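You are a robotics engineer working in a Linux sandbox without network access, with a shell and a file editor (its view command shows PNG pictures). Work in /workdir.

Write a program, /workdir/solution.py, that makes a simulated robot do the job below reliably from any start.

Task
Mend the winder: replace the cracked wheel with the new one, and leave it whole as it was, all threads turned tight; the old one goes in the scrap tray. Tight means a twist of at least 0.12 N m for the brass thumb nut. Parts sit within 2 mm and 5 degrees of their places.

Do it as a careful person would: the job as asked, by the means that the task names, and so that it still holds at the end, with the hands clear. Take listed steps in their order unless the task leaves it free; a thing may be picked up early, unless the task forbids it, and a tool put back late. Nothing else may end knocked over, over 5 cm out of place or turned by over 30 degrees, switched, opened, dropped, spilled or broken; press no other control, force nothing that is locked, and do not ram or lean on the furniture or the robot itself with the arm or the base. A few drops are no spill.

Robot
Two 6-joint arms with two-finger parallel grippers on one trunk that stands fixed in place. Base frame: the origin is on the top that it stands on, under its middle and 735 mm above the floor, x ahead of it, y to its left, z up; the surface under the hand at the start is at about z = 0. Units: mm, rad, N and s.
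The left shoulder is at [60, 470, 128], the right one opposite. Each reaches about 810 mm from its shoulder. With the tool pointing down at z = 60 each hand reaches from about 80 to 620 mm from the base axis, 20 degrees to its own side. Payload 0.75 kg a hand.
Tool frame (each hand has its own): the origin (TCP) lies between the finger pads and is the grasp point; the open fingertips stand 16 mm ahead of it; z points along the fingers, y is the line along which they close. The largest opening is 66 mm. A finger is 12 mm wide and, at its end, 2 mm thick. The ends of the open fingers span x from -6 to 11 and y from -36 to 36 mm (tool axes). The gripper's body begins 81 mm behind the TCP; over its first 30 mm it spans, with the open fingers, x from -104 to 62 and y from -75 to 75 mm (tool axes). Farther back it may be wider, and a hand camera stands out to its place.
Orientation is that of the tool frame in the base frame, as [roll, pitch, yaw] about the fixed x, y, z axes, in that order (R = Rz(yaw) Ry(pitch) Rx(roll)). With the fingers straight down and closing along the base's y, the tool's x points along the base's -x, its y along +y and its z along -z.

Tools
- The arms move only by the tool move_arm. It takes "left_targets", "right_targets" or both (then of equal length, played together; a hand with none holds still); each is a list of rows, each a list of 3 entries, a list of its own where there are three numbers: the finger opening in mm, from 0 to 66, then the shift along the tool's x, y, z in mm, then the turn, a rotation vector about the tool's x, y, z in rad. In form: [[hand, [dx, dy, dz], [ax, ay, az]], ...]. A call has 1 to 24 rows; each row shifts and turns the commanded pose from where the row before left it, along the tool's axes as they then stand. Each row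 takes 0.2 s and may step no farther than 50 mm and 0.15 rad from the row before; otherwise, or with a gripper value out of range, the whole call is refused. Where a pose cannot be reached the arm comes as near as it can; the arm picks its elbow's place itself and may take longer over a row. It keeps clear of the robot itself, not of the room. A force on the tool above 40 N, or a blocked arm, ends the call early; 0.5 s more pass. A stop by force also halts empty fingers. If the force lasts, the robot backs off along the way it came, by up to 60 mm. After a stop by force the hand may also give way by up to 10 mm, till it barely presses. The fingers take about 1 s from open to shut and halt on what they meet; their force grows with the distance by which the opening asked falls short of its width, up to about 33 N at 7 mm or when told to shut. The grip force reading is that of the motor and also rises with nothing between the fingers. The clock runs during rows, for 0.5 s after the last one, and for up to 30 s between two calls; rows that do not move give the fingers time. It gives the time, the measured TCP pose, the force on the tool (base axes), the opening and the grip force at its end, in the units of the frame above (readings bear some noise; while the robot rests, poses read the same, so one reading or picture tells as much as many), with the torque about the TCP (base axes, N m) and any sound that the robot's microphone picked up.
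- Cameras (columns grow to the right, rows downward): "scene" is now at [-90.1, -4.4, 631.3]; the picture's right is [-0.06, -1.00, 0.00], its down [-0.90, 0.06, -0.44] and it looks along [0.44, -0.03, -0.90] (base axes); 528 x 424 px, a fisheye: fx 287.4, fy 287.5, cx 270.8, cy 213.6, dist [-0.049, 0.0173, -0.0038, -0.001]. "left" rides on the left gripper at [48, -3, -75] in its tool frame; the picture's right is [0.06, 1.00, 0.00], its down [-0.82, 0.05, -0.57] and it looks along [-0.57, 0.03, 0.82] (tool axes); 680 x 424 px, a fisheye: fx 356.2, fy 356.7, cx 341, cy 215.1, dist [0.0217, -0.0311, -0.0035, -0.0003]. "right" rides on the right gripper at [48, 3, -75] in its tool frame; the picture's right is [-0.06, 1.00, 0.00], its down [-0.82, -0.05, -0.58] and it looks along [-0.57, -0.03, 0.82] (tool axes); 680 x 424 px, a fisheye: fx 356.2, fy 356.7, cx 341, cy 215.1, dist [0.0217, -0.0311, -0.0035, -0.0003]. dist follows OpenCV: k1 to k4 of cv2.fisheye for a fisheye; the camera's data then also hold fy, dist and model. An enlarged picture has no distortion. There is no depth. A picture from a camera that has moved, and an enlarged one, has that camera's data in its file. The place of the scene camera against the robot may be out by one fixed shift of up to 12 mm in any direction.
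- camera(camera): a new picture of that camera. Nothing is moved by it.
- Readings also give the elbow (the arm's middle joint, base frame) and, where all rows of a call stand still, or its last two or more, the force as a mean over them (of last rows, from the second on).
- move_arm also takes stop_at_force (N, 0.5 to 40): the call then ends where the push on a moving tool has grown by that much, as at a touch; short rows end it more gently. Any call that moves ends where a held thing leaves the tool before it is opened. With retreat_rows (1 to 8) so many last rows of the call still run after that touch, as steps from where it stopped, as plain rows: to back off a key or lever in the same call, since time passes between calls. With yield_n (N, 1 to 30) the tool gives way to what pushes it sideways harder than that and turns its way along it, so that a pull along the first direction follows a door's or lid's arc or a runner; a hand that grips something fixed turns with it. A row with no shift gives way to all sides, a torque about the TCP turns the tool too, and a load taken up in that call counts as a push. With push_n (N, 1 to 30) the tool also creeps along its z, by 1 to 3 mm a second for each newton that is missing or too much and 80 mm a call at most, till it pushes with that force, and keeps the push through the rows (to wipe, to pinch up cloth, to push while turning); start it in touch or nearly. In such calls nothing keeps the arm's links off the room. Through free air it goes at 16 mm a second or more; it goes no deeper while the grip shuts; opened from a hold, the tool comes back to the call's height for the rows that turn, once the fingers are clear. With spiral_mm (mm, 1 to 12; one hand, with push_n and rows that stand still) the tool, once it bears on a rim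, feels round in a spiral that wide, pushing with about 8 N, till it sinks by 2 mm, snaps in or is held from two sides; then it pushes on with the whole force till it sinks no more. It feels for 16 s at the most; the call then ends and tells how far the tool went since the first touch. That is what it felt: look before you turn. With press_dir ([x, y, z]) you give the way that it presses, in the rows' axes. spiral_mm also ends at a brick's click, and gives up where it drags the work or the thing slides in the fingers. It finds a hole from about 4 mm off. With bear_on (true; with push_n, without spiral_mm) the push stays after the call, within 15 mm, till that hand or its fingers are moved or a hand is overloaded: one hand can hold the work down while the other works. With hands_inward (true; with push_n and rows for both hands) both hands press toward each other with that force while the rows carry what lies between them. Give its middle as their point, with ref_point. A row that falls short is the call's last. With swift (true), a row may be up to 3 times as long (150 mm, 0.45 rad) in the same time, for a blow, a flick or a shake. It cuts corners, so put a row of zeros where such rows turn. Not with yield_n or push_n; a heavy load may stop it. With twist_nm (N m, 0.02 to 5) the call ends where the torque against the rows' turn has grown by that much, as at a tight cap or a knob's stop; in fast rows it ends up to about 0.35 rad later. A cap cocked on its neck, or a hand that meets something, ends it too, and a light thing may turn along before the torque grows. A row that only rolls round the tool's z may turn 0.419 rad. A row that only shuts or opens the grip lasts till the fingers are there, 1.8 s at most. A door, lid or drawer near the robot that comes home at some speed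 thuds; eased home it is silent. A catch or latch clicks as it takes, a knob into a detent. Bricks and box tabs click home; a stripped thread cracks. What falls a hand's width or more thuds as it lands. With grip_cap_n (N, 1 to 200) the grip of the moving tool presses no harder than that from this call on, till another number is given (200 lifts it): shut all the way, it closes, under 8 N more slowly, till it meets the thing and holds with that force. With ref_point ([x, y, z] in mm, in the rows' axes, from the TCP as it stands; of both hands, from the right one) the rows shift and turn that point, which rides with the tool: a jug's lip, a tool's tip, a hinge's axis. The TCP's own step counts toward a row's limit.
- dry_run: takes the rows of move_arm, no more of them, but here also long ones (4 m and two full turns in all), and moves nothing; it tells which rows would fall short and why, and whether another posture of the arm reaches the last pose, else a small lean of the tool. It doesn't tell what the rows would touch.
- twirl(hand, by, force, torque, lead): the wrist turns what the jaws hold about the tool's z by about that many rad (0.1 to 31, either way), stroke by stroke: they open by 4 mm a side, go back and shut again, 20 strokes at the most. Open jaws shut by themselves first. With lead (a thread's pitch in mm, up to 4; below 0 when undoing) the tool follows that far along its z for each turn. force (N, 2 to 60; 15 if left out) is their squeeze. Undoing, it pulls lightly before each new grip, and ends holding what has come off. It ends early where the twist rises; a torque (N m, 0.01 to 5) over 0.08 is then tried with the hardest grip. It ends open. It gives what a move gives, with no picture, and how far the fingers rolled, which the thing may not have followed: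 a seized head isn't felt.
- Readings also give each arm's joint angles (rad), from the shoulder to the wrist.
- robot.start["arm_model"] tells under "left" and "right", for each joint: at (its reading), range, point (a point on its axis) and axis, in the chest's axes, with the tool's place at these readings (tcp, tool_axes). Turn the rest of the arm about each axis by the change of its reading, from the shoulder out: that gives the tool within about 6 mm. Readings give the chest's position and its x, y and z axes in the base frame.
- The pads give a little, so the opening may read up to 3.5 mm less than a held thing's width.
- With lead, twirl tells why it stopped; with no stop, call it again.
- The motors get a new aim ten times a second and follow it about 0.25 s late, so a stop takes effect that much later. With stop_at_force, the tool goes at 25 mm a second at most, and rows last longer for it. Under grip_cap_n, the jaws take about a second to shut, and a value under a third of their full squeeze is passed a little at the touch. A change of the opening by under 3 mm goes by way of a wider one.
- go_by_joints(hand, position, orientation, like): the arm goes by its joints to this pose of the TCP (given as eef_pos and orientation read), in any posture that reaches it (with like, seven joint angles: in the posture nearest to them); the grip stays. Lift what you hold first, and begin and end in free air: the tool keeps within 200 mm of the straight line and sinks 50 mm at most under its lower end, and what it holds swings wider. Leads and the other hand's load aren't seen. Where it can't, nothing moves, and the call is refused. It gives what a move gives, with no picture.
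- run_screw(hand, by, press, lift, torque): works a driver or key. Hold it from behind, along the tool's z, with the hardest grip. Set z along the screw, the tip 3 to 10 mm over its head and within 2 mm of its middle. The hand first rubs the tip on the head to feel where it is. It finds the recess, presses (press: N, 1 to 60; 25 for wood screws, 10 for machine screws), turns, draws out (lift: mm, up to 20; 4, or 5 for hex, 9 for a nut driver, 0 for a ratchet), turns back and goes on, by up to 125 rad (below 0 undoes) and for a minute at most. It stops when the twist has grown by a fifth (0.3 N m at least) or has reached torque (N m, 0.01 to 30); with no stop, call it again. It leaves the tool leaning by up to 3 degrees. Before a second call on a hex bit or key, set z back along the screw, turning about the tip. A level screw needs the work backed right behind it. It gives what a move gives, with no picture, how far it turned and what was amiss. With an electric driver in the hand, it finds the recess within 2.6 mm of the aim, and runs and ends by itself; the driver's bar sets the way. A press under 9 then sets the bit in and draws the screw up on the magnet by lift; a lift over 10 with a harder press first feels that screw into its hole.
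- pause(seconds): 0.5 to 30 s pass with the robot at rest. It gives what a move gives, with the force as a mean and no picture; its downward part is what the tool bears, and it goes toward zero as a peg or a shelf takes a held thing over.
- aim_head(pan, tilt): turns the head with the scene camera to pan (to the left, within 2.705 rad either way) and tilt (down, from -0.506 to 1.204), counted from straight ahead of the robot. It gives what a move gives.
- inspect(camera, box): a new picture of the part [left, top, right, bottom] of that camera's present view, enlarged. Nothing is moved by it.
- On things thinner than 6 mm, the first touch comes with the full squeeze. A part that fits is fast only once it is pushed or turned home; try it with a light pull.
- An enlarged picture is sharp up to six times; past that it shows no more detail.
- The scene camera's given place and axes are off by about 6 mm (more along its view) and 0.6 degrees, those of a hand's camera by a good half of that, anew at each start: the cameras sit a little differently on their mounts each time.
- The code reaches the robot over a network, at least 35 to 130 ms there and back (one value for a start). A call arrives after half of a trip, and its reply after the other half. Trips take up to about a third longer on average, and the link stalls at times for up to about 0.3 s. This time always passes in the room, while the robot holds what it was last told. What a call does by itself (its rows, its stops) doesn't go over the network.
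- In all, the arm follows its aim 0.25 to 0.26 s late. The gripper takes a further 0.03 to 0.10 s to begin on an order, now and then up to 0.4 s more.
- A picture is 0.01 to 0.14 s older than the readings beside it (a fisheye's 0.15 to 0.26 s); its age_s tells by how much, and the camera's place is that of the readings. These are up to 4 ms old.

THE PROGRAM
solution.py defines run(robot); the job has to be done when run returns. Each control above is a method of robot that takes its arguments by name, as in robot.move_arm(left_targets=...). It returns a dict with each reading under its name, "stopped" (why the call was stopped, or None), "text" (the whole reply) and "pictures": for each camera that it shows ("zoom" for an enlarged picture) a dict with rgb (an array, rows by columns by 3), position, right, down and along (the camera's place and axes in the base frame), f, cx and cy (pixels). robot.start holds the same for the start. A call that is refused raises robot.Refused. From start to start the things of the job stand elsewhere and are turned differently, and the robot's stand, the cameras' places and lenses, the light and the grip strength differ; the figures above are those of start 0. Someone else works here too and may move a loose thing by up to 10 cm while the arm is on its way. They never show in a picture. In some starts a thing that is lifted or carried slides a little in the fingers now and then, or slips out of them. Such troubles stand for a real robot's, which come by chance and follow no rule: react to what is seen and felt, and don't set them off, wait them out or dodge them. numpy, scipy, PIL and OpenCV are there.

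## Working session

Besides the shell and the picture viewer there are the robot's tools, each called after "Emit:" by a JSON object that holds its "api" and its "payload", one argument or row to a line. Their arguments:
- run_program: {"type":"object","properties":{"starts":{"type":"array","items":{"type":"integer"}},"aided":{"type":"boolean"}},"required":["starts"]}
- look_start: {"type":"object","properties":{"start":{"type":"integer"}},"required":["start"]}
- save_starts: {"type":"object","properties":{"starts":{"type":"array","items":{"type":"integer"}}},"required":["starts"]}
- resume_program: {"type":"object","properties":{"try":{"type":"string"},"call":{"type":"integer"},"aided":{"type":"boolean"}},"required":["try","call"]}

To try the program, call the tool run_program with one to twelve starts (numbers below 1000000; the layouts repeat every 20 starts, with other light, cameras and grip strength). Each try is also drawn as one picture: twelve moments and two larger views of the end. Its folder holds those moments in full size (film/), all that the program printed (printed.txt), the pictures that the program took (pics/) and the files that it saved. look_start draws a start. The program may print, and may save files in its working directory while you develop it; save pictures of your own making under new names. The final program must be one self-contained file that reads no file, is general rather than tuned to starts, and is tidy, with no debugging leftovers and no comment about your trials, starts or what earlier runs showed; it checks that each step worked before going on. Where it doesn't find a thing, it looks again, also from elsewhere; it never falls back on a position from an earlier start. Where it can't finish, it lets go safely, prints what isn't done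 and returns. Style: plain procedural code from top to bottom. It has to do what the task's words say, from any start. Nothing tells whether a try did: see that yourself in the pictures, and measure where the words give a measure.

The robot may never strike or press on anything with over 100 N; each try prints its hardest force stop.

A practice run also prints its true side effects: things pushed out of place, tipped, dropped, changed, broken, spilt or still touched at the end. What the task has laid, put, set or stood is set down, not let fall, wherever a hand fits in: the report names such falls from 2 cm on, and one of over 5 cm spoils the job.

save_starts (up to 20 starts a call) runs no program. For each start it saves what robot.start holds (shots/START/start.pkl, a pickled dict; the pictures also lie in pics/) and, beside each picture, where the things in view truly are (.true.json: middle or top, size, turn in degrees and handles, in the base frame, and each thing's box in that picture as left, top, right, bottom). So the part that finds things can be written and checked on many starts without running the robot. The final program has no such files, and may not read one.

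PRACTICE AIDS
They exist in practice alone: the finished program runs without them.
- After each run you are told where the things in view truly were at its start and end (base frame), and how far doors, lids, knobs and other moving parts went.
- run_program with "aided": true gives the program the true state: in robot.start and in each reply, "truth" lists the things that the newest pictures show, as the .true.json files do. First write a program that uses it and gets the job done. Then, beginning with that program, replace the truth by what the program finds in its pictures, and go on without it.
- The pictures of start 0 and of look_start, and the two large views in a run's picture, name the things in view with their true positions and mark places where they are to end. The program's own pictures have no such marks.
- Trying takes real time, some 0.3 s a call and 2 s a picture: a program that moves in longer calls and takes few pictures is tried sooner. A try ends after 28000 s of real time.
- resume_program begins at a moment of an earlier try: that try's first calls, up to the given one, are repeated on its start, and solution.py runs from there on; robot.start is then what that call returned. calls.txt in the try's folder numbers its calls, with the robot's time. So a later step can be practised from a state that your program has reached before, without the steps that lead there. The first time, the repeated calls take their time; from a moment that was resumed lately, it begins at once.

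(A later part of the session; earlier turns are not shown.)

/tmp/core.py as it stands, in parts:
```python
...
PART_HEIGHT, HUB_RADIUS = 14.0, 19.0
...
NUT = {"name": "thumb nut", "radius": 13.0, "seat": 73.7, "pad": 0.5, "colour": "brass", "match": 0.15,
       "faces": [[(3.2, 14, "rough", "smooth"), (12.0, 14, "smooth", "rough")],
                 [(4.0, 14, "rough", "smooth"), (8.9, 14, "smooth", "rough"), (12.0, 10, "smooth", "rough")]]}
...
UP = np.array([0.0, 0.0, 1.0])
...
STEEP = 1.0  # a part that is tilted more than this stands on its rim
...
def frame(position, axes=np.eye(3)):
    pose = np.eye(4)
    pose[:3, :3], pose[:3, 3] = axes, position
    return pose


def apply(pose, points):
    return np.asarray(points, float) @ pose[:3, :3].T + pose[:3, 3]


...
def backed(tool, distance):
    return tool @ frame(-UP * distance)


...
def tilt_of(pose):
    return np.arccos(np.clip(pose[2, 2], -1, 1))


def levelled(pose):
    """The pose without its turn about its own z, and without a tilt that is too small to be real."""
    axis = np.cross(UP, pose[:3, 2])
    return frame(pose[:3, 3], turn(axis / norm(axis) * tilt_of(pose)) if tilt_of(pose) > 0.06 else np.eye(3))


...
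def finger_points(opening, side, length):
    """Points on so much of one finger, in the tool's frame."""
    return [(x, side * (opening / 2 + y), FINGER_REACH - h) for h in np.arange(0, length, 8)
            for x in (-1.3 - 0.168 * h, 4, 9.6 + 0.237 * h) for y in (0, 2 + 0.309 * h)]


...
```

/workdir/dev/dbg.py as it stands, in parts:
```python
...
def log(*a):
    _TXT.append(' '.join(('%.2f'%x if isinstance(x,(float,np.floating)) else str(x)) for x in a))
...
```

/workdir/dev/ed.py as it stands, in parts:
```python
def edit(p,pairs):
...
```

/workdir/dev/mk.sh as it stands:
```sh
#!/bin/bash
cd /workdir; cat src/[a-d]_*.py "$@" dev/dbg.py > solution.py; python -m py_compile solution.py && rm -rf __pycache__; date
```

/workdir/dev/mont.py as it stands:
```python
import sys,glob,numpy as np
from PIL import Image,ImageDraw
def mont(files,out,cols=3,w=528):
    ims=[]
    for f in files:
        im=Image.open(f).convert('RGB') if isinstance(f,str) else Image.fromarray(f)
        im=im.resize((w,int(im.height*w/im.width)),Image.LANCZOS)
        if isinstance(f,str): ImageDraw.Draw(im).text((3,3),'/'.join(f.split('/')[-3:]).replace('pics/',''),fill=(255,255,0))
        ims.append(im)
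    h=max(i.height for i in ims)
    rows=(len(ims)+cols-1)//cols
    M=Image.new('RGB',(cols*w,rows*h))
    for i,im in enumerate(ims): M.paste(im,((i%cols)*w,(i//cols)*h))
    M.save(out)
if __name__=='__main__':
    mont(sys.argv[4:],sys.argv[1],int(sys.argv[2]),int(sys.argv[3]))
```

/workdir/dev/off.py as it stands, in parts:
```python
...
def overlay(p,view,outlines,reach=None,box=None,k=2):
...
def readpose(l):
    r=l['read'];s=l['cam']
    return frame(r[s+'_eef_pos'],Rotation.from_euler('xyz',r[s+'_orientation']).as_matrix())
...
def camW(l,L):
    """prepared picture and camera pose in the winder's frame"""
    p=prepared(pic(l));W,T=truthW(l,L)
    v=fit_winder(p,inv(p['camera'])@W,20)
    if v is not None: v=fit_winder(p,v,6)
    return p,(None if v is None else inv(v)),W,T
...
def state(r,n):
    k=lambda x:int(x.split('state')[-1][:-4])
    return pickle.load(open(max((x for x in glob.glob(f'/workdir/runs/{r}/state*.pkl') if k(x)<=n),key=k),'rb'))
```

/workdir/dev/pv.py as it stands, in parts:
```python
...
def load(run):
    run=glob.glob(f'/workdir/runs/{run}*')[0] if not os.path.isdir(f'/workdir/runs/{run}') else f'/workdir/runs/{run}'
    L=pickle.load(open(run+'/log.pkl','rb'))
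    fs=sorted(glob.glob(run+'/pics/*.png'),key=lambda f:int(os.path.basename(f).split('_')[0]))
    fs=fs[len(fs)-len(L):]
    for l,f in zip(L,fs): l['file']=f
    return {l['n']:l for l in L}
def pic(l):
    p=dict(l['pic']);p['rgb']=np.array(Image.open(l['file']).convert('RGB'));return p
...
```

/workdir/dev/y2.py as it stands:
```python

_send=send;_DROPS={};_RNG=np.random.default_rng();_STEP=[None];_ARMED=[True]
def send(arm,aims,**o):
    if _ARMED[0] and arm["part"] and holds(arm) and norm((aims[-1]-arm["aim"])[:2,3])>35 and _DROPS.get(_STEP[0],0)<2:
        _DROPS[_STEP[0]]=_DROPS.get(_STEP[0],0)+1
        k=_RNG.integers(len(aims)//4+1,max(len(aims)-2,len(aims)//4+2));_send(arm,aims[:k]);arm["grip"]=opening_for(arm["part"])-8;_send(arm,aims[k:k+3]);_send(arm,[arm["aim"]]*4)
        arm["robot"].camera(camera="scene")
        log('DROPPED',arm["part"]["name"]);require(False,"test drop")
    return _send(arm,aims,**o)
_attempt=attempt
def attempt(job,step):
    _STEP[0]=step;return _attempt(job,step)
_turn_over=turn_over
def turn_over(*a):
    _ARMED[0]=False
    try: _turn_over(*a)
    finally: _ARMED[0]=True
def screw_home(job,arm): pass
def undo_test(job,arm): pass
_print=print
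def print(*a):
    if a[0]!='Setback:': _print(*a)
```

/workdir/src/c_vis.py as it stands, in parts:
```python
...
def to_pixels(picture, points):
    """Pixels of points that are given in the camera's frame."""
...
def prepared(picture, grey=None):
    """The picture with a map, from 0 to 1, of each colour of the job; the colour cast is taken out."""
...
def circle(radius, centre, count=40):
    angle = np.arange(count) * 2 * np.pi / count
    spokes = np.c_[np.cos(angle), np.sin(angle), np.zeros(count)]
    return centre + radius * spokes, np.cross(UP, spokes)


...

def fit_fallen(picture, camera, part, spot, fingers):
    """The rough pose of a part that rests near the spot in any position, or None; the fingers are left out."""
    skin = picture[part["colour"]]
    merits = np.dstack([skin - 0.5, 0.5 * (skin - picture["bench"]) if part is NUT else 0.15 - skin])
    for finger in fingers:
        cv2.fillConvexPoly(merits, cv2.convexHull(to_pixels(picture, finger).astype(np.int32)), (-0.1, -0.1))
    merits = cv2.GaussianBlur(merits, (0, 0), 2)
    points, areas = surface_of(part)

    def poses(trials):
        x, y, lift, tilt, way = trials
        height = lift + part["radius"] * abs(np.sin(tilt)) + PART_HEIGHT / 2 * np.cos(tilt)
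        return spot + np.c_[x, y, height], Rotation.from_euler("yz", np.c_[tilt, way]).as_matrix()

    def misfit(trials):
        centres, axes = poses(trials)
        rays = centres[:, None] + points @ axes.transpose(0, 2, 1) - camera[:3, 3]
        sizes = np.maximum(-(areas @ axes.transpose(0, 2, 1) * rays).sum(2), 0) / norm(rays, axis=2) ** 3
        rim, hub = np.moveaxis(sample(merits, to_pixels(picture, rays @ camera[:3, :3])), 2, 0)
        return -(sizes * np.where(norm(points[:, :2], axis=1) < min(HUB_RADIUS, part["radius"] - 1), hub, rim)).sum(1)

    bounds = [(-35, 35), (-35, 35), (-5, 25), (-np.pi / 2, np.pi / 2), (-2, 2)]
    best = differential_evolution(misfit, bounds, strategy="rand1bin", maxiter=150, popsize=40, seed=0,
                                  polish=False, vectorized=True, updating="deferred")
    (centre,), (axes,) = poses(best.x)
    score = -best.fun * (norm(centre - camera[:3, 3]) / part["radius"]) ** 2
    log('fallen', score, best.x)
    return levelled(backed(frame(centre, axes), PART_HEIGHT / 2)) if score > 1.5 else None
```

```bash
cd /workdir && cat /tmp/t21.py; cat /tmp/t22.py; cat dev/off.py; cat dev/drops.py; cat dev/pv.py; cat dev/ed.py; cat dev/ev.sh dev/lg.sh dev/before.sh; ls runs | tail -30; nproc; free -g
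```

```text
import sys,re;sys.path[:0]=['dev','/tmp']
from est import *
cases=[]
for r in sorted(glob.glob('runs/01[789]*')):
    r=os.path.basename(r);L=load(r);seen=set()
    for n,l in L.items():
        if l['cam']=='scene' or l['zoom']: continue
        for t in l['truth']:
            part={'cracked wheel':OLD_WHEEL,'new wheel':NEW_WHEEL,'brass thumb nut':NUT}.get(t['name'])
            if not part or not 15<t['tilt']<165: continue
            c=np.array(t['centre']);T=readpose(l)
            if norm((c-T[:3,3])[:2])>30 or T[2,3]-c[2]<55 or T[2,2]>-.85 or l['read'][l['cam']+'_grip_force']>5: continue
            key=(t['name'],*(c//8))
            if key in seen: continue
            seen.add(key);cases.append((r,n,l,part,t))
ims=[]
rng=np.random.default_rng(0)
for r,n,l,part,t in cases:
    p=prepared(pic(l));cam=p['camera'];T=readpose(l)
    st=pickle.load(open(glob.glob(f'runs/{r}/state?.pkl')[0],'rb'));mount=[a for a in st['arms'] if a['side']==l['cam']][0]['mount']
    _,cw,W,_=camW(l,load(r))
    if cw is not None: cam=W@cw
    H=hand_points(l['read'][l['cam']+'_gripper_width'])[:108];H=H[H[:,2]>-40]
    hand=[apply(inv(mount),H[H[:,1]*s>0]) for s in(1,-1)]
    c=np.array(t['centre']);g=frame([*(c[:2]+rng.uniform(-10,10,2)),58 if c[2]>55 else 6])
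    t0=time.time();pose,sc,nit=fit_fallen(p,cam,part,g,hand)
    print(len(ims),r,n,part['name'][:3],t['tilt'],'est %.0f'%np.degrees(tilt_of(pose)),(apply(pose,UP*7)-c).round(),'%.2f'%sc,nit,'%.1fs'%(time.time()-t0),cw is not None)
    im=overlay(p,inv(cam)@pose,[(*circle(part['radius'],UP*h,60),0,0) for h in(0,14)],box=100 if part is not NUT else 50,k=2 if part is not NUT else 4)
    cv2.putText(im,str(len(ims)),(4,28),0,1,(255,255,0),2);ims.append(im)
mont(ims,'/workdir/pics/a.png',6,220)
import sys,re;sys.path[:0]=['dev','/tmp']
from off import *
exec(open('/tmp/t21.py').read().split('ims=[]')[0].replace('from est import *',''))
rng=np.random.default_rng(1)
LOG=[];core.log=lambda *a:LOG.append(a)
for i,(r,n,l,part,t) in enumerate(cases):
    p=prepared(pic(l));cam=p['camera'];T=readpose(l)
    f=max((x for x in glob.glob(f'runs/{r}/state*.pkl') if int(x.split('state')[-1][:-4])<n),key=lambda x:int(x.split('state')[-1][:-4]))
    st=pickle.load(open(f,'rb'));arm=[a for a in st['arms'] if a['side']==l['cam']][0];mount=arm['mount']
    _,cw,W,_=camW(l,load(r))
    if cw is not None: cam=W@cw
    hand=[apply(inv(mount),finger_points(l['read'][l['cam']+'_gripper_width'],s,55)) for s in(1,-1)]
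    c=np.array(t['centre']);g=np.array([*(c[:2]+rng.uniform(-10,10,2)),55 if c[2]>55 else 6])
    pose=fit_fallen(p,cam,part,g,hand);sc=LOG[-1][1]
    fit_fallen(p,cam,part,g+T[:3,1]*100,hand);s2=LOG[-1][1]
    st['winder']=W;st['failures']=[];st['spare']=None;t0=time.time()
    tgt=st['tray'] if part is OLD_WHEEL else place_on_winder(st,UP*part['seat'])
    try: a=plan_transfer(st,part,pose,tgt);G=planned_grasp(a);x='abs lean %.2f side %.2f'%(np.arccos(-G[2,2]),G[2,1])
    except RuntimeError: x='FAIL'
    print(i,part['name'][:3],t['tilt'],'est %.0f'%np.degrees(tilt_of(pose)),(apply(pose,UP*7)-c).round(),'%.2f %.2f'%(sc,s2),'| %.2f'%LOG[-1][1],*LOG[-1][2:4],x,'%.1fs'%(time.time()-t0))
import sys,json,pickle,time,os,glob
os.system('cat /workdir/src/[a-d]_*.py > /tmp/core.py')
sys.path[:0]=['/tmp','/workdir/dev']
import core
from core import *
core.log=lambda *a:None
from pv import load,pic
from mont import mont
np.set_printoptions(precision=2,suppress=True,linewidth=200)
def overlay(p,view,outlines,reach=None,box=None,k=2):
    im=cv2.resize(p['rgb'],None,fx=k,fy=k,interpolation=cv2.INTER_CUBIC)
    f=lambda u:tuple(int(round(v)) for v in (u+.5)*k-.5)
    U=[]
    for o in outlines:
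        for u in to_pixels(p,apply(view,o[0])): cv2.circle(im,f(u),1,(0,255,0),-1);U.append(u)
        if reach:
            e,n,ok=find_edges(p,view,o,reach)
            for u in e[ok]: cv2.circle(im,f(u),1,(255,0,255),-1)
    if box:
        c=(np.mean(U,0)*k).astype(int);im=cv2.getRectSubPix(im,(2*box*k,2*box*k),tuple(map(float,c)))
    return im
def readpose(l):
    r=l['read'];s=l['cam']
    return frame(r[s+'_eef_pos'],Rotation.from_euler('xyz',r[s+'_orientation']).as_matrix())
def truthW(l,L):
    T={}
    for k in L:
        if k<=l['n']: T.update({t['name']:t for t in L[k]['truth'] or []})
    w=T['bench winder'];R=turn(UP*np.radians(w['yaw']))
    return frame(np.array([*w['centre'][:2],0])-R@[5,8,0],R),T
def camW(l,L):
    """prepared picture and camera pose in the winder's frame"""
    p=prepared(pic(l));W,T=truthW(l,L)
    v=fit_winder(p,inv(p['camera'])@W,20)
    if v is not None: v=fit_winder(p,v,6)
    return p,(None if v is None else inv(v)),W,T
class Replay:
    def __init__(s,l): s.l=l
    def inspect(s,**k): return {'pictures':{'zoom':pic(s.l)}}
def state(r,n):
    k=lambda x:int(x.split('state')[-1][:-4])
    return pickle.load(open(max((x for x in glob.glob(f'/workdir/runs/{r}/state*.pkl') if k(x)<=n),key=k),'rb'))
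import sys;sys.path.insert(0,'/workdir/dev')
from off import *
import re,itertools
ims=[]
for run in sorted(glob.glob('/workdir/runs/%s*'%sys.argv[1]),key=lambda r:int(r.split('start')[1])):
    L=load(os.path.basename(run));n=0;ev=[]
    for line in open(run+'/log.txt'):
        m=re.match(r'\s+#(\d+)',line)
        if m:n=int(m[1])
        if line.startswith('DROPPED') or 'SETBACK' in line and ('held thing' in line or 'left the fingers' in line):
            if line.startswith('DROPPED'): part=line.split()[1]
            k=min([k for k in L if k>n and L[k]['cam']=='scene' and L[k]['zoom']],default=max(L));W,T=truthW(L[k],L)
            t=[t for q,t in T.items() if part in q][0]
            ev.append('\n   #%d %s %s t%d:'%(n,part[:3],apply(inv(W),t['centre']).round().astype(int).tolist(),t['tilt']))
        elif line.startswith('see'): part=line.split()[1][:3]
        elif line.startswith('SETBACK') and 'test drop' not in line: ev.append(re.sub(r'\b(the|is|it|was|where|have|wheel|thumb) ','',line[8:].strip())[:34]+';')
        elif 'STEP' in line and (not ev or line.split()[-1]!=step): step=line.split()[-1];ev.append('['+step.split('_')[1]+']')
        elif line.startswith('turning'): ev.append('TURN')
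        elif line.startswith('edge'): ev.append('EDGE')
    print(run.split('/')[-1],' '.join(k+('x%d'%c if (c:=len(list(g)))>1 else '') for k,g in itertools.groupby(ev)))
import sys,glob,pickle,os,numpy as np,cv2
sys.path.insert(0,'/workdir/dev')
from mont import mont
from PIL import Image
def load(run):
    run=glob.glob(f'/workdir/runs/{run}*')[0] if not os.path.isdir(f'/workdir/runs/{run}') else f'/workdir/runs/{run}'
    L=pickle.load(open(run+'/log.pkl','rb'))
    fs=sorted(glob.glob(run+'/pics/*.png'),key=lambda f:int(os.path.basename(f).split('_')[0]))
    fs=fs[len(fs)-len(L):]
    for l,f in zip(L,fs): l['file']=f
    return {l['n']:l for l in L}
def pic(l):
    p=dict(l['pic']);p['rgb']=np.array(Image.open(l['file']).convert('RGB'));return p
if __name__=='__main__':
    L=load(sys.argv[1]);ims=[]
    for n in sys.argv[4:]:
        im=pic(L[int(n)])['rgb'].copy();cv2.putText(im,n,(4,18),0,.6,(255,255,0),2);ims.append(im)
    mont(ims,'/workdir/pics/a.png',int(sys.argv[2]),int(sys.argv[3]))
def edit(p,pairs):
    p='/workdir/src/'+p if '/' not in p else p
    s=open(p).read()
    for a,b in pairs:
        if isinstance(a,tuple):
            i=s.index(a[0]);j=s.index(a[1],i) if a[1] else len(s);s=s[:i]+b+s[j:]
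        else:
            assert s.count(a)==1,(a,s.count(a));s=s.replace(a,b)
    open(p,'w').write(s)
#!/bin/bash
# ev.sh RUN FROM TO [extra grep] : key events
awk -v p="$2" -v q="$3" '$0~p{f=1} f&&q!=""&&$0~q{print;exit} f' /workdir/runs/$1/log.txt | grep "STEP\|SETB\|plan\|turning\|search\|tray \|held thing\|passed\|${4:-XXX}" | sed 's/  */ /g; s/,//g; s/\[ /[/g; s/ \]/]/g' | cut -c1-${5:-110}
#!/bin/bash
# lg.sh RUN FROM_PATTERN COUNT
awk -v p="$2" 'f||$0~p{f=1;print}' /workdir/runs/$1/log.txt | grep -v "\(cam\|ins\) \(left\|right\|scene\)$" | sed 's/  */ /g; s/\[ /[/g; s/ \]/]/g; s/,//g' | cut -c1-${4:-140} | head -$3
#!/bin/bash
# before.sh RUN PATTERN COUNT [width]: log lines before the first match
awk -v p="$2" '{print} $0~p{exit}' /workdir/runs/$1/log.txt | grep -v "\(cam\|ins\) \(left\|right\|scene\)$" | sed 's/  */ /g; s/\[ /[/g; s/ \]/]/g; s/,//g; s/ Tz .* w / w /; s/ jump.*//' | cut -c1-${4:-110} | tail -$3
014_start7
014_start8
015_start16
015_start19
015_start2
015_start8
016_start16
016_start5
017_start11
017_start12
017_start13
017_start18
017_start3
017_start4
017_start6
017_start9
018_start21
018_start29
018_start31
018_start33
018_start35
018_start37
019_start20
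019_start22
019_start23
019_start24
019_start26
019_start31
019_start35
019_start38
2
               total        used        free      shared  buff/cache   available
Mem:               3           0           3           0           0           3
Swap:              0           0           0
```

```bash
cd /workdir && cp -r src old/src_019b && time python /tmp/t22.py | grep thu; df -h . | tail -1
```

```text
12 thu 90 est 10 [  9. -13.  -9.] 2.45 -0.86 | 0.60 right 0.0 abs lean 0.18 side -0.00 0.3s
16 thu 90 est 10 [  8. -15.  -9.] 2.53 -0.86 | 0.61 right 0.0 abs lean 0.18 side 0.00 0.4s
18 thu 35 est 7 [-6. -1. 22.] 4.00 -0.88 | 0.55 left 0.0 abs lean 0.12 side -0.00 0.4s
22 thu 90 est 16 [-5. -1. -8.] 3.10 -0.27 | 0.78 left -0.2 abs lean 0.09 side 0.02 0.3s
25 thu 90 est 16 [-12.  -4.  -7.] 3.43 -0.86 | 0.58 left 0.0 abs lean 0.28 side 0.01 0.4s
26 thu 90 est 87 [-12.  -8.  -4.] 2.44 -1.44 | 58.55 left -0.6 FAIL 0.4s
29 thu 90 est 25 [ -5. -13.  -6.] 2.42 -0.87 | 3.22 left -0.2 abs lean 0.24 side 0.02 0.4s
31 thu 22 est 12 [-20.  -7.   1.] 4.74 -0.86 | 0.48 left 0.0 abs lean 0.20 side -0.01 0.4s
/dev/vda        252G  4.5G   77G   6% /
real	1m25.991s
user	1m25.853s
sys	0m0.239s
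```

```bash
cd /workdir && cat > /tmp/t30.py <<'E'
import sys,re;sys.path[:0]=['/workdir/dev','/tmp']
from off import *
cases=[]
for r in sorted(glob.glob('/workdir/runs/0[12]*')):
    r=os.path.basename(r)
    if int(r[:3])<14: continue
    try: L=load(r)
    except Exception as e: continue
    seen=set()
    for n,l in L.items():
        if l['cam']=='scene' or l['zoom']: continue
        for t in l['truth'] or []:
            if t['name']!='brass thumb nut': continue
            c=np.array(t['centre']);T=readpose(l)
            if not (15<t['tilt']<165 or c[2]<50): continue
            if norm((c-T[:3,3])[:2])>40 or T[2,3]-c[2]<45 or T[2,2]>-.85 or l['read'][l['cam']+'_grip_force']>5: continue
            key=(t['name'],*(c//8),T[2,3]//25)
            if key in seen: continue
            seen.add(key)
            st=state(r,n);arm=[a for a in st['arms'] if a['side']==l['cam']][0]
            p=prepared(pic(l));cam=p['camera']
            try: _,cw,W,_=camW(l,L)
            except Exception: continue
            if cw is not None: cam=W@cw
            cases.append(dict(r=r,n=n,l=l,t=t,cam=cam,W=W,mount=arm['mount'],good=cw is not None,zoom=L.get(n+1) if n+1 in L and L[n+1]['zoom'] else None))
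pickle.dump(cases,open('/tmp/nutcases.pkl','wb'))
ims=[]
for i,c in enumerate(cases):
    p=pic(c['l']);q=prepared(p);u=to_pixels(q,apply(inv(c['cam']),c['t']['centre']))
    im=cv2.resize(cv2.getRectSubPix(p['rgb'],(130,130),tuple(map(float,u))),(195,195));cv2.putText(im,'%d t%d'%(i,c['t']['tilt']),(4,18),0,.6,(255,255,0),2);ims.append(im)
    print(i,c['r'],c['n'],c['t']['tilt'],c['good'],end='; ')
mont(ims,'/workdir/pics/a.png',8,180)
E
time python /tmp/t30.py
```

```text
0 017_start12 587 0 False; 1 017_start12 590 0 False; 2 017_start13 595 180 False; 3 017_start13 598 180 False; 4 017_start13 756 0 False; 5 017_start13 759 0 False; 6 017_start4 166 90 False; 7 017_start4 557 90 False; 8 017_start6 169 0 False; 9 017_start6 172 0 False; 10 017_start6 336 35 False; 11 017_start6 358 37 False; 12 017_start9 184 0 False; 13 017_start9 187 0 False; 14 017_start9 731 0 False; 15 017_start9 734 0 False; 16 017_start9 764 0 False; 17 017_start9 767 0 False; 18 017_start9 831 0 False; 19 017_start9 834 0 False; 20 018_start31 160 90 False; 21 019_start20 586 0 False; 22 019_start20 589 0 False; 23 019_start20 617 0 False; 24 019_start20 620 0 False; 25 019_start22 523 180 False; 26 019_start22 526 180 False; 27 019_start22 605 180 False; 28 019_start22 608 180 False; 29 019_start22 645 180 False; 30 019_start22 648 180 False; 31 019_start22 730 180 False; 32 019_start22 733 180 False; 33 019_start24 147 90 False; 34 019_start24 152 90 False; 35 019_start24 167 90 False; 36 019_start24 172 90 False; 37 019_start24 197 0 False; 38 019_start24 200 0 False; 39 019_start24 231 0 False; 40 019_start24 234 0 False; 41 019_start24 259 0 False; 42 019_start24 262 0 False; 43 019_start24 731 0 True; 44 019_start24 734 0 False; 45 019_start24 762 90 False; 46 019_start26 191 0 False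; 47 019_start26 194 0 False; 48 019_start31 434 180 False; 49 019_start31 437 180 False; 50 019_start31 488 180 True; 51 019_start31 491 180 False; 52 019_start31 614 0 False; 53 019_start31 617 0 False; 54 019_start35 129 22 False; 55 019_start35 134 22 False; 56 019_start35 167 0 False; 57 019_start35 170 0 False; 58 019_start38 165 34 True; 
real	0m26.541s
user	0m26.263s
sys	0m0.310s
```

View /workdir/pics/a.png

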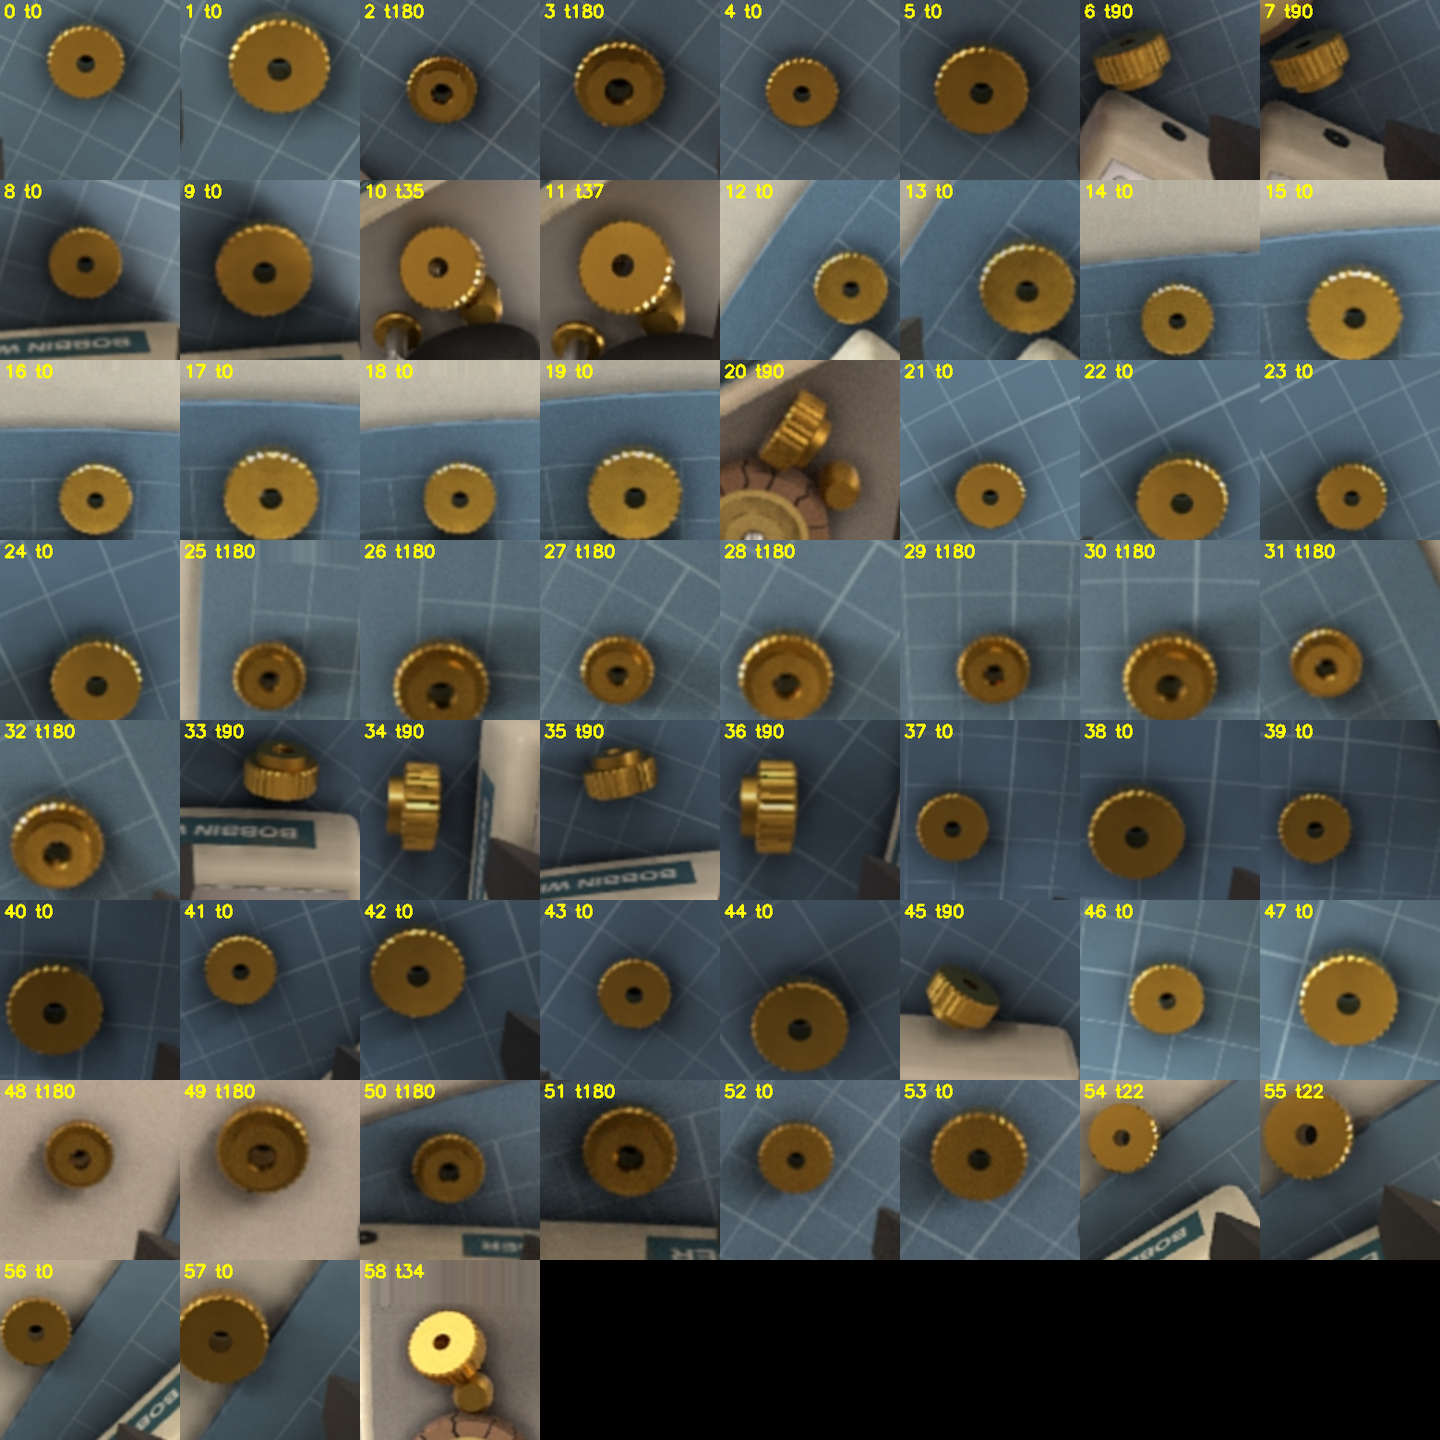

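```bash
cd /workdir && python - <<'E'
import sys;sys.path.insert(0,'dev')
from ed import edit
edit('c_vis.py',[
('''def fit_fallen(picture, camera, part, spot, fingers):
    """The rough pose of a part that rests near the spot in any position, or None; the fingers are left out."""
    skin = picture[part["colour"]]
    merits = np.dstack([skin - 0.5, 0.5 * (skin - picture["bench"]) if part is NUT else 0.15 - skin])
''','''def fit_fallen(picture, camera, part, spot, tilts, fingers):
    """The rough pose of a part that rests near the spot with a tilt in this range, and its score.

    The fingers, given as points in the camera's frame, are left out of the picture.
    """
    skin = picture[part["colour"]]
    merits = np.dstack([skin - 0.5, 0.7 * skin - 0.3 * picture["bench"] - 0.2 if part is NUT else 0.15 - skin])
'''),
("PART_HEIGHT / 2 * np.cos(tilt)\n        return","PART_HEIGHT / 2 * abs(np.cos(tilt))\n        return"),
("(-5, 25), (-np.pi / 2, np.pi / 2), (-2, 2)]","(-3, 25), tilts, (-2, 2)]"),
(" if score > 1.5 else None",", score"),
])
E
cat > /tmp/t31.py <<'E'
import sys,re;sys.path[:0]=['/workdir/dev','/tmp']
from off import *
cases=pickle.load(open('/tmp/nutcases.pkl','rb'))
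rng=np.random.default_rng(1);ims=[]
for i,c in enumerate(cases):
    if not(15<c['t']['tilt']<165 or i in(0,2,12,48)): continue
    l=c['l'];p=prepared(pic(l));cam=c['cam'];t=c['t'];part=NUT
    hand=[apply(inv(c['mount']),finger_points(l['read'][l['cam']+'_gripper_width'],s,55)) for s in(1,-1)]
    cc=np.array(t['centre']);g=np.array([*(cc[:2]+rng.uniform(-10,10,2)),55 if cc[2]>55 else 6])
    out=[]
    for tilts in((-1,1),(1.4,np.pi-1.4)):
        pose,sc=fit_fallen(p,cam,part,g,tilts,hand)
        out+=['est %.0f'%np.degrees(tilt_of(pose)),(apply(pose,UP*7)-cc).round(),'%.2f |'%sc]
        im=overlay(p,inv(cam)@pose,[(*circle(part['radius'],UP*h,60),0,0) for h in(0,14)],box=50,k=3)
        cv2.putText(im,str(i),(4,28),0,1,(255,255,0),2);ims.append(im)
    print(i,t['tilt'],*out)
mont(ims,'/workdir/pics/a.png',8,170)
E
python /tmp/t31.py
```

```text
0 0 est 12 [-7.  8. -0.] 4.82 | est 81 [-7.  9.  4.] 3.70 |
2 180 est 10 [-2. -1. -1.] 3.35 | est 93 [-3. -1.  4.] 2.76 |
6 90 est 10 [  9. -13.  -7.] 1.35 | est 100 [  8. -13.  -2.] 2.02 |
7 90 est 10 [  8. -16.  -7.] 1.52 | est 80 [  8. -14.  -2.] 2.29 |
10 35 est 24 [-0. -2.  1.] 4.58 | est 85 [-9.  0. 23.] 3.33 |
11 37 est 33 [-0. -0.  3.] 4.73 | est 84 [-8.  3. 19.] 3.49 |
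12 0 est 12 [17.  2. -0.] 3.74 | est 94 [16.  3.  4.] 3.08 |
20 90 est 12 [-6. -0. -6.] 2.00 | est 86 [-6.  1. -2.] 2.61 |
33 90 est 14 [-12.  -5.  -6.] 2.41 | est 80 [-13.  -5.  -2.] 2.43 |
34 90 est 13 [-7. -6. -6.] 0.70 | est 92 [-9. -7. -1.] 1.93 |
35 90 est 6 [-10.  -8.  -8.] 1.69 | est 84 [-11.  -8.  -2.] 2.38 |
36 90 est 14 [-8. -7. -6.] 0.66 | est 94 [-9. -8. -2.] 1.94 |
45 90 est 25 [ -5. -12.  -4.] 1.13 | est 100 [ -5. -11.  -2.] 1.06 |
48 180 est 10 [-7.  7.  5.] 2.77 | est 91 [-6.  7.  9.] 2.66 |
54 22 est 11 [-21.  -7.   3.] 4.13 | est 80 [-21.  -6.   7.] 3.32 |
55 22 est 11 [-17.  -5.   3.] 4.75 | est 82 [-18.  -4.   7.] 3.56 |
58 34 est 5 [ 7. -5. -3.] 0.62 | est 92 [ 7. -7.  7.] 0.62 |
```

View /workdir/pics/a.png

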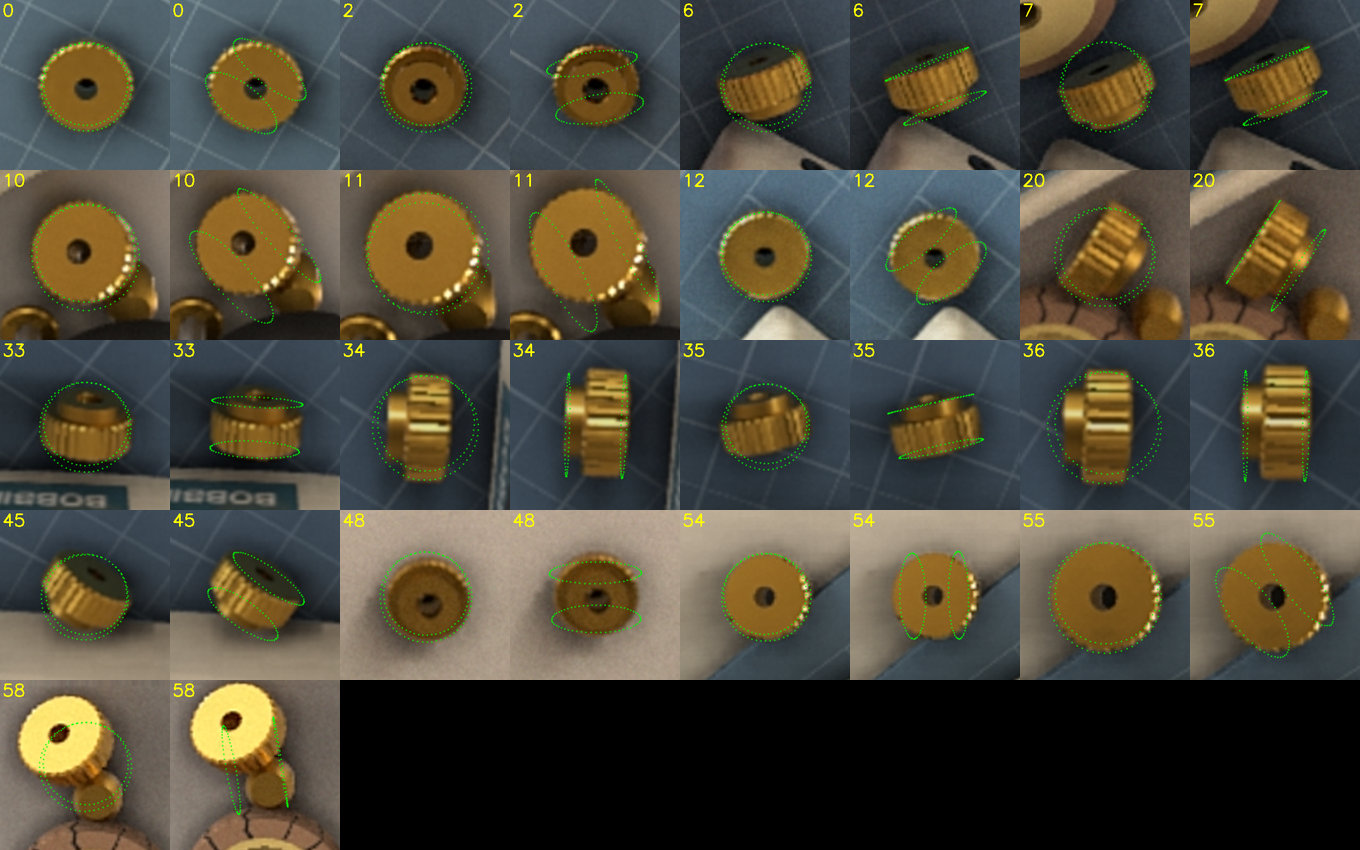

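```bash
cd /workdir && python - <<'E'
import sys;sys.path.insert(0,'dev')
from ed import edit
edit('c_vis.py',[
(('def fit_fallen(','    skin ='),'''def fit_fallen(picture, camera, part, spot, fingers):
    """The rough pose of a part that rests near the spot in any position, or None; the fingers are left out."""
'''),
(('    bounds = [(-35, 35)',None),'''    def search(tilts, favour):
        best = differential_evolution(misfit, [(-35, 35), (-35, 35), (-3, 25), tilts, (-2, 2)], strategy="rand1bin",
                                      maxiter=150, popsize=40, seed=0, polish=False, vectorized=True,
                                      updating="deferred")
        (centre,), (axes,) = poses(best.x)
        return -favour * best.fun * (norm(centre - camera[:3, 3]) / part["radius"]) ** 2, frame(centre, axes)

    # A standing nut needs some favour: its face mirrors the dark mat.
    kinds = [((-STEEP, STEEP), 1.0), ((1.4, np.pi - 1.4), 1.15)] if part is NUT else [((-np.pi / 2, np.pi / 2), 1.0)]
    score, pose = max((search(*kind) for kind in kinds), key=lambda found: found[0])
    log('fallen', score, np.degrees(tilt_of(pose)))
    return levelled(backed(pose, PART_HEIGHT / 2)) if score > 1.0 else None


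'''),
])
E
python /tmp/t22.py | cut -c1-60; dev/mk.sh dev/y2.py
```

```text
0 cra 33 est 37 [1. 0. 2.] 3.72 -0.46 | 1.00 left 0.3 abs le
1 new 33 est 37 [-1. -1.  5.] 2.92 1.65 | 0.53 left 0.0 abs 
2 new 33 est 37 [-1.  0.  4.] 3.11 1.19 | 0.51 left 0.0 abs 
3 new 33 est 37 [0. 0. 4.] 3.32 0.89 | 0.70 left 0.0 abs lea
4 cra 31 est 33 [-1.  1.  1.] 3.57 -0.46 | 0.86 right 0.0 ab
5 new 30 est 25 [-1.  1.  5.] 3.31 1.33 | 0.54 right 0.0 abs
6 new 26 est 16 [-3. -0.  6.] 3.32 1.36 | 0.54 right 0.0 abs
7 cra 33 est 36 [  7. -10.   3.] 3.69 -0.46 | 0.68 right 0.0
8 cra 32 est 17 [-1.  0.  3.] 3.64 -0.13 | 0.65 right 0.0 ab
9 new 20 est 25 [ 8. -2.  2.] 2.99 1.29 | 0.63 left 0.0 abs 
10 new 19 est 23 [ 7. -2.  2.] 3.27 1.34 | 0.66 left 0.0 abs
11 cra 43 est 48 [-1. -1.  1.] 3.74 -0.46 | 1.27 right -0.6 
12 thu 90 est 100 [  8. -13.  -2.] 2.32 -0.86 | 13.49 right 
13 cra 138 est 48 [  3. -18.   4.] 3.60 0.00 | 1.76 right -0
14 new 45 est 48 [1. 1. 5.] 3.35 -0.17 | 0.75 left 0.0 abs l
15 new 90 est 89 [-4.  6. 18.] 1.88 0.32 | 0.86 left 0.3 abs
16 thu 90 est 80 [  8. -14.  -2.] 2.64 -0.86 | 62.26 left -0
17 new 25 est 30 [ 0. -1.  4.] 3.20 1.62 | 0.80 left 0.0 abs
18 thu 35 est 38 [-1. -1.  5.] 4.32 -0.88 | 0.87 left 0.0 ab
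19 cra 50 est 50 [-0.  1. -1.] 3.32 -0.47 | 1.33 left 0.3 ab
20 new 24 est 16 [-3.  4. 10.] 3.48 0.71 | 0.51 left 0.0 abs
21 cra 22 est 37 [-2.  2.  3.] 1.67 -0.45 | 1.36 left 0.3 ab
22 thu 90 est 86 [-6.  1. -2.] 3.01 -0.87 | 7.51 left 0.45 a
23 new 40 est 46 [ 1. 15.  2.] 2.70 1.28 | 0.83 left 0.0 abs
24 new 31 est 30 [ 9. -6.  1.] 3.00 1.07 | 0.77 left 0.0 abs
25 thu 90 est 80 [-13.  -5.  -2.] 2.81 -0.86 | 46.85 left -0
26 thu 90 est 84 [-11.  -8.  -2.] 2.74 -1.62 | 54.48 left -0
27 new 24 est 7 [3. 2. 7.] 3.48 0.46 | 0.65 left 0.0 abs lea
28 new 90 est 89 [-0.  1. -3.] 2.69 0.47 | 0.81 left 0.0 abs
29 thu 90 est 100 [ -5. -11.  -2.] 1.22 -0.87 | 18.73 left -
30 cra 140 est 40 [-1.  0.  1.] 3.47 0.00 | 1.55 right 0.45 
31 thu 22 est 11 [-21.  -7.   2.] 4.16 -0.86 | 0.50 left 0.0
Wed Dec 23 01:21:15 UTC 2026
```

```bash
cd /workdir && python - <<'E'
import sys;sys.path.insert(0,'dev')
from ed import edit
edit('c_vis.py',[
("    # A standing nut needs some favour: its face mirrors the dark mat.\n","    # The nut's scores are raised, since its faces mirror what is round it: when it stands, the dark mat.\n"),
("[((-STEEP, STEEP), 1.0), ((1.4, np.pi - 1.4), 1.15)]","[((-STEEP, STEEP), 1.3), ((1.4, np.pi - 1.4), 1.5)]"),
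("if score > 1.0 else None","if score > 1.5 else None"),
])
E
dev/mk.sh dev/y2.py
```

```text
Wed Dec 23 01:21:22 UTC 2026
```

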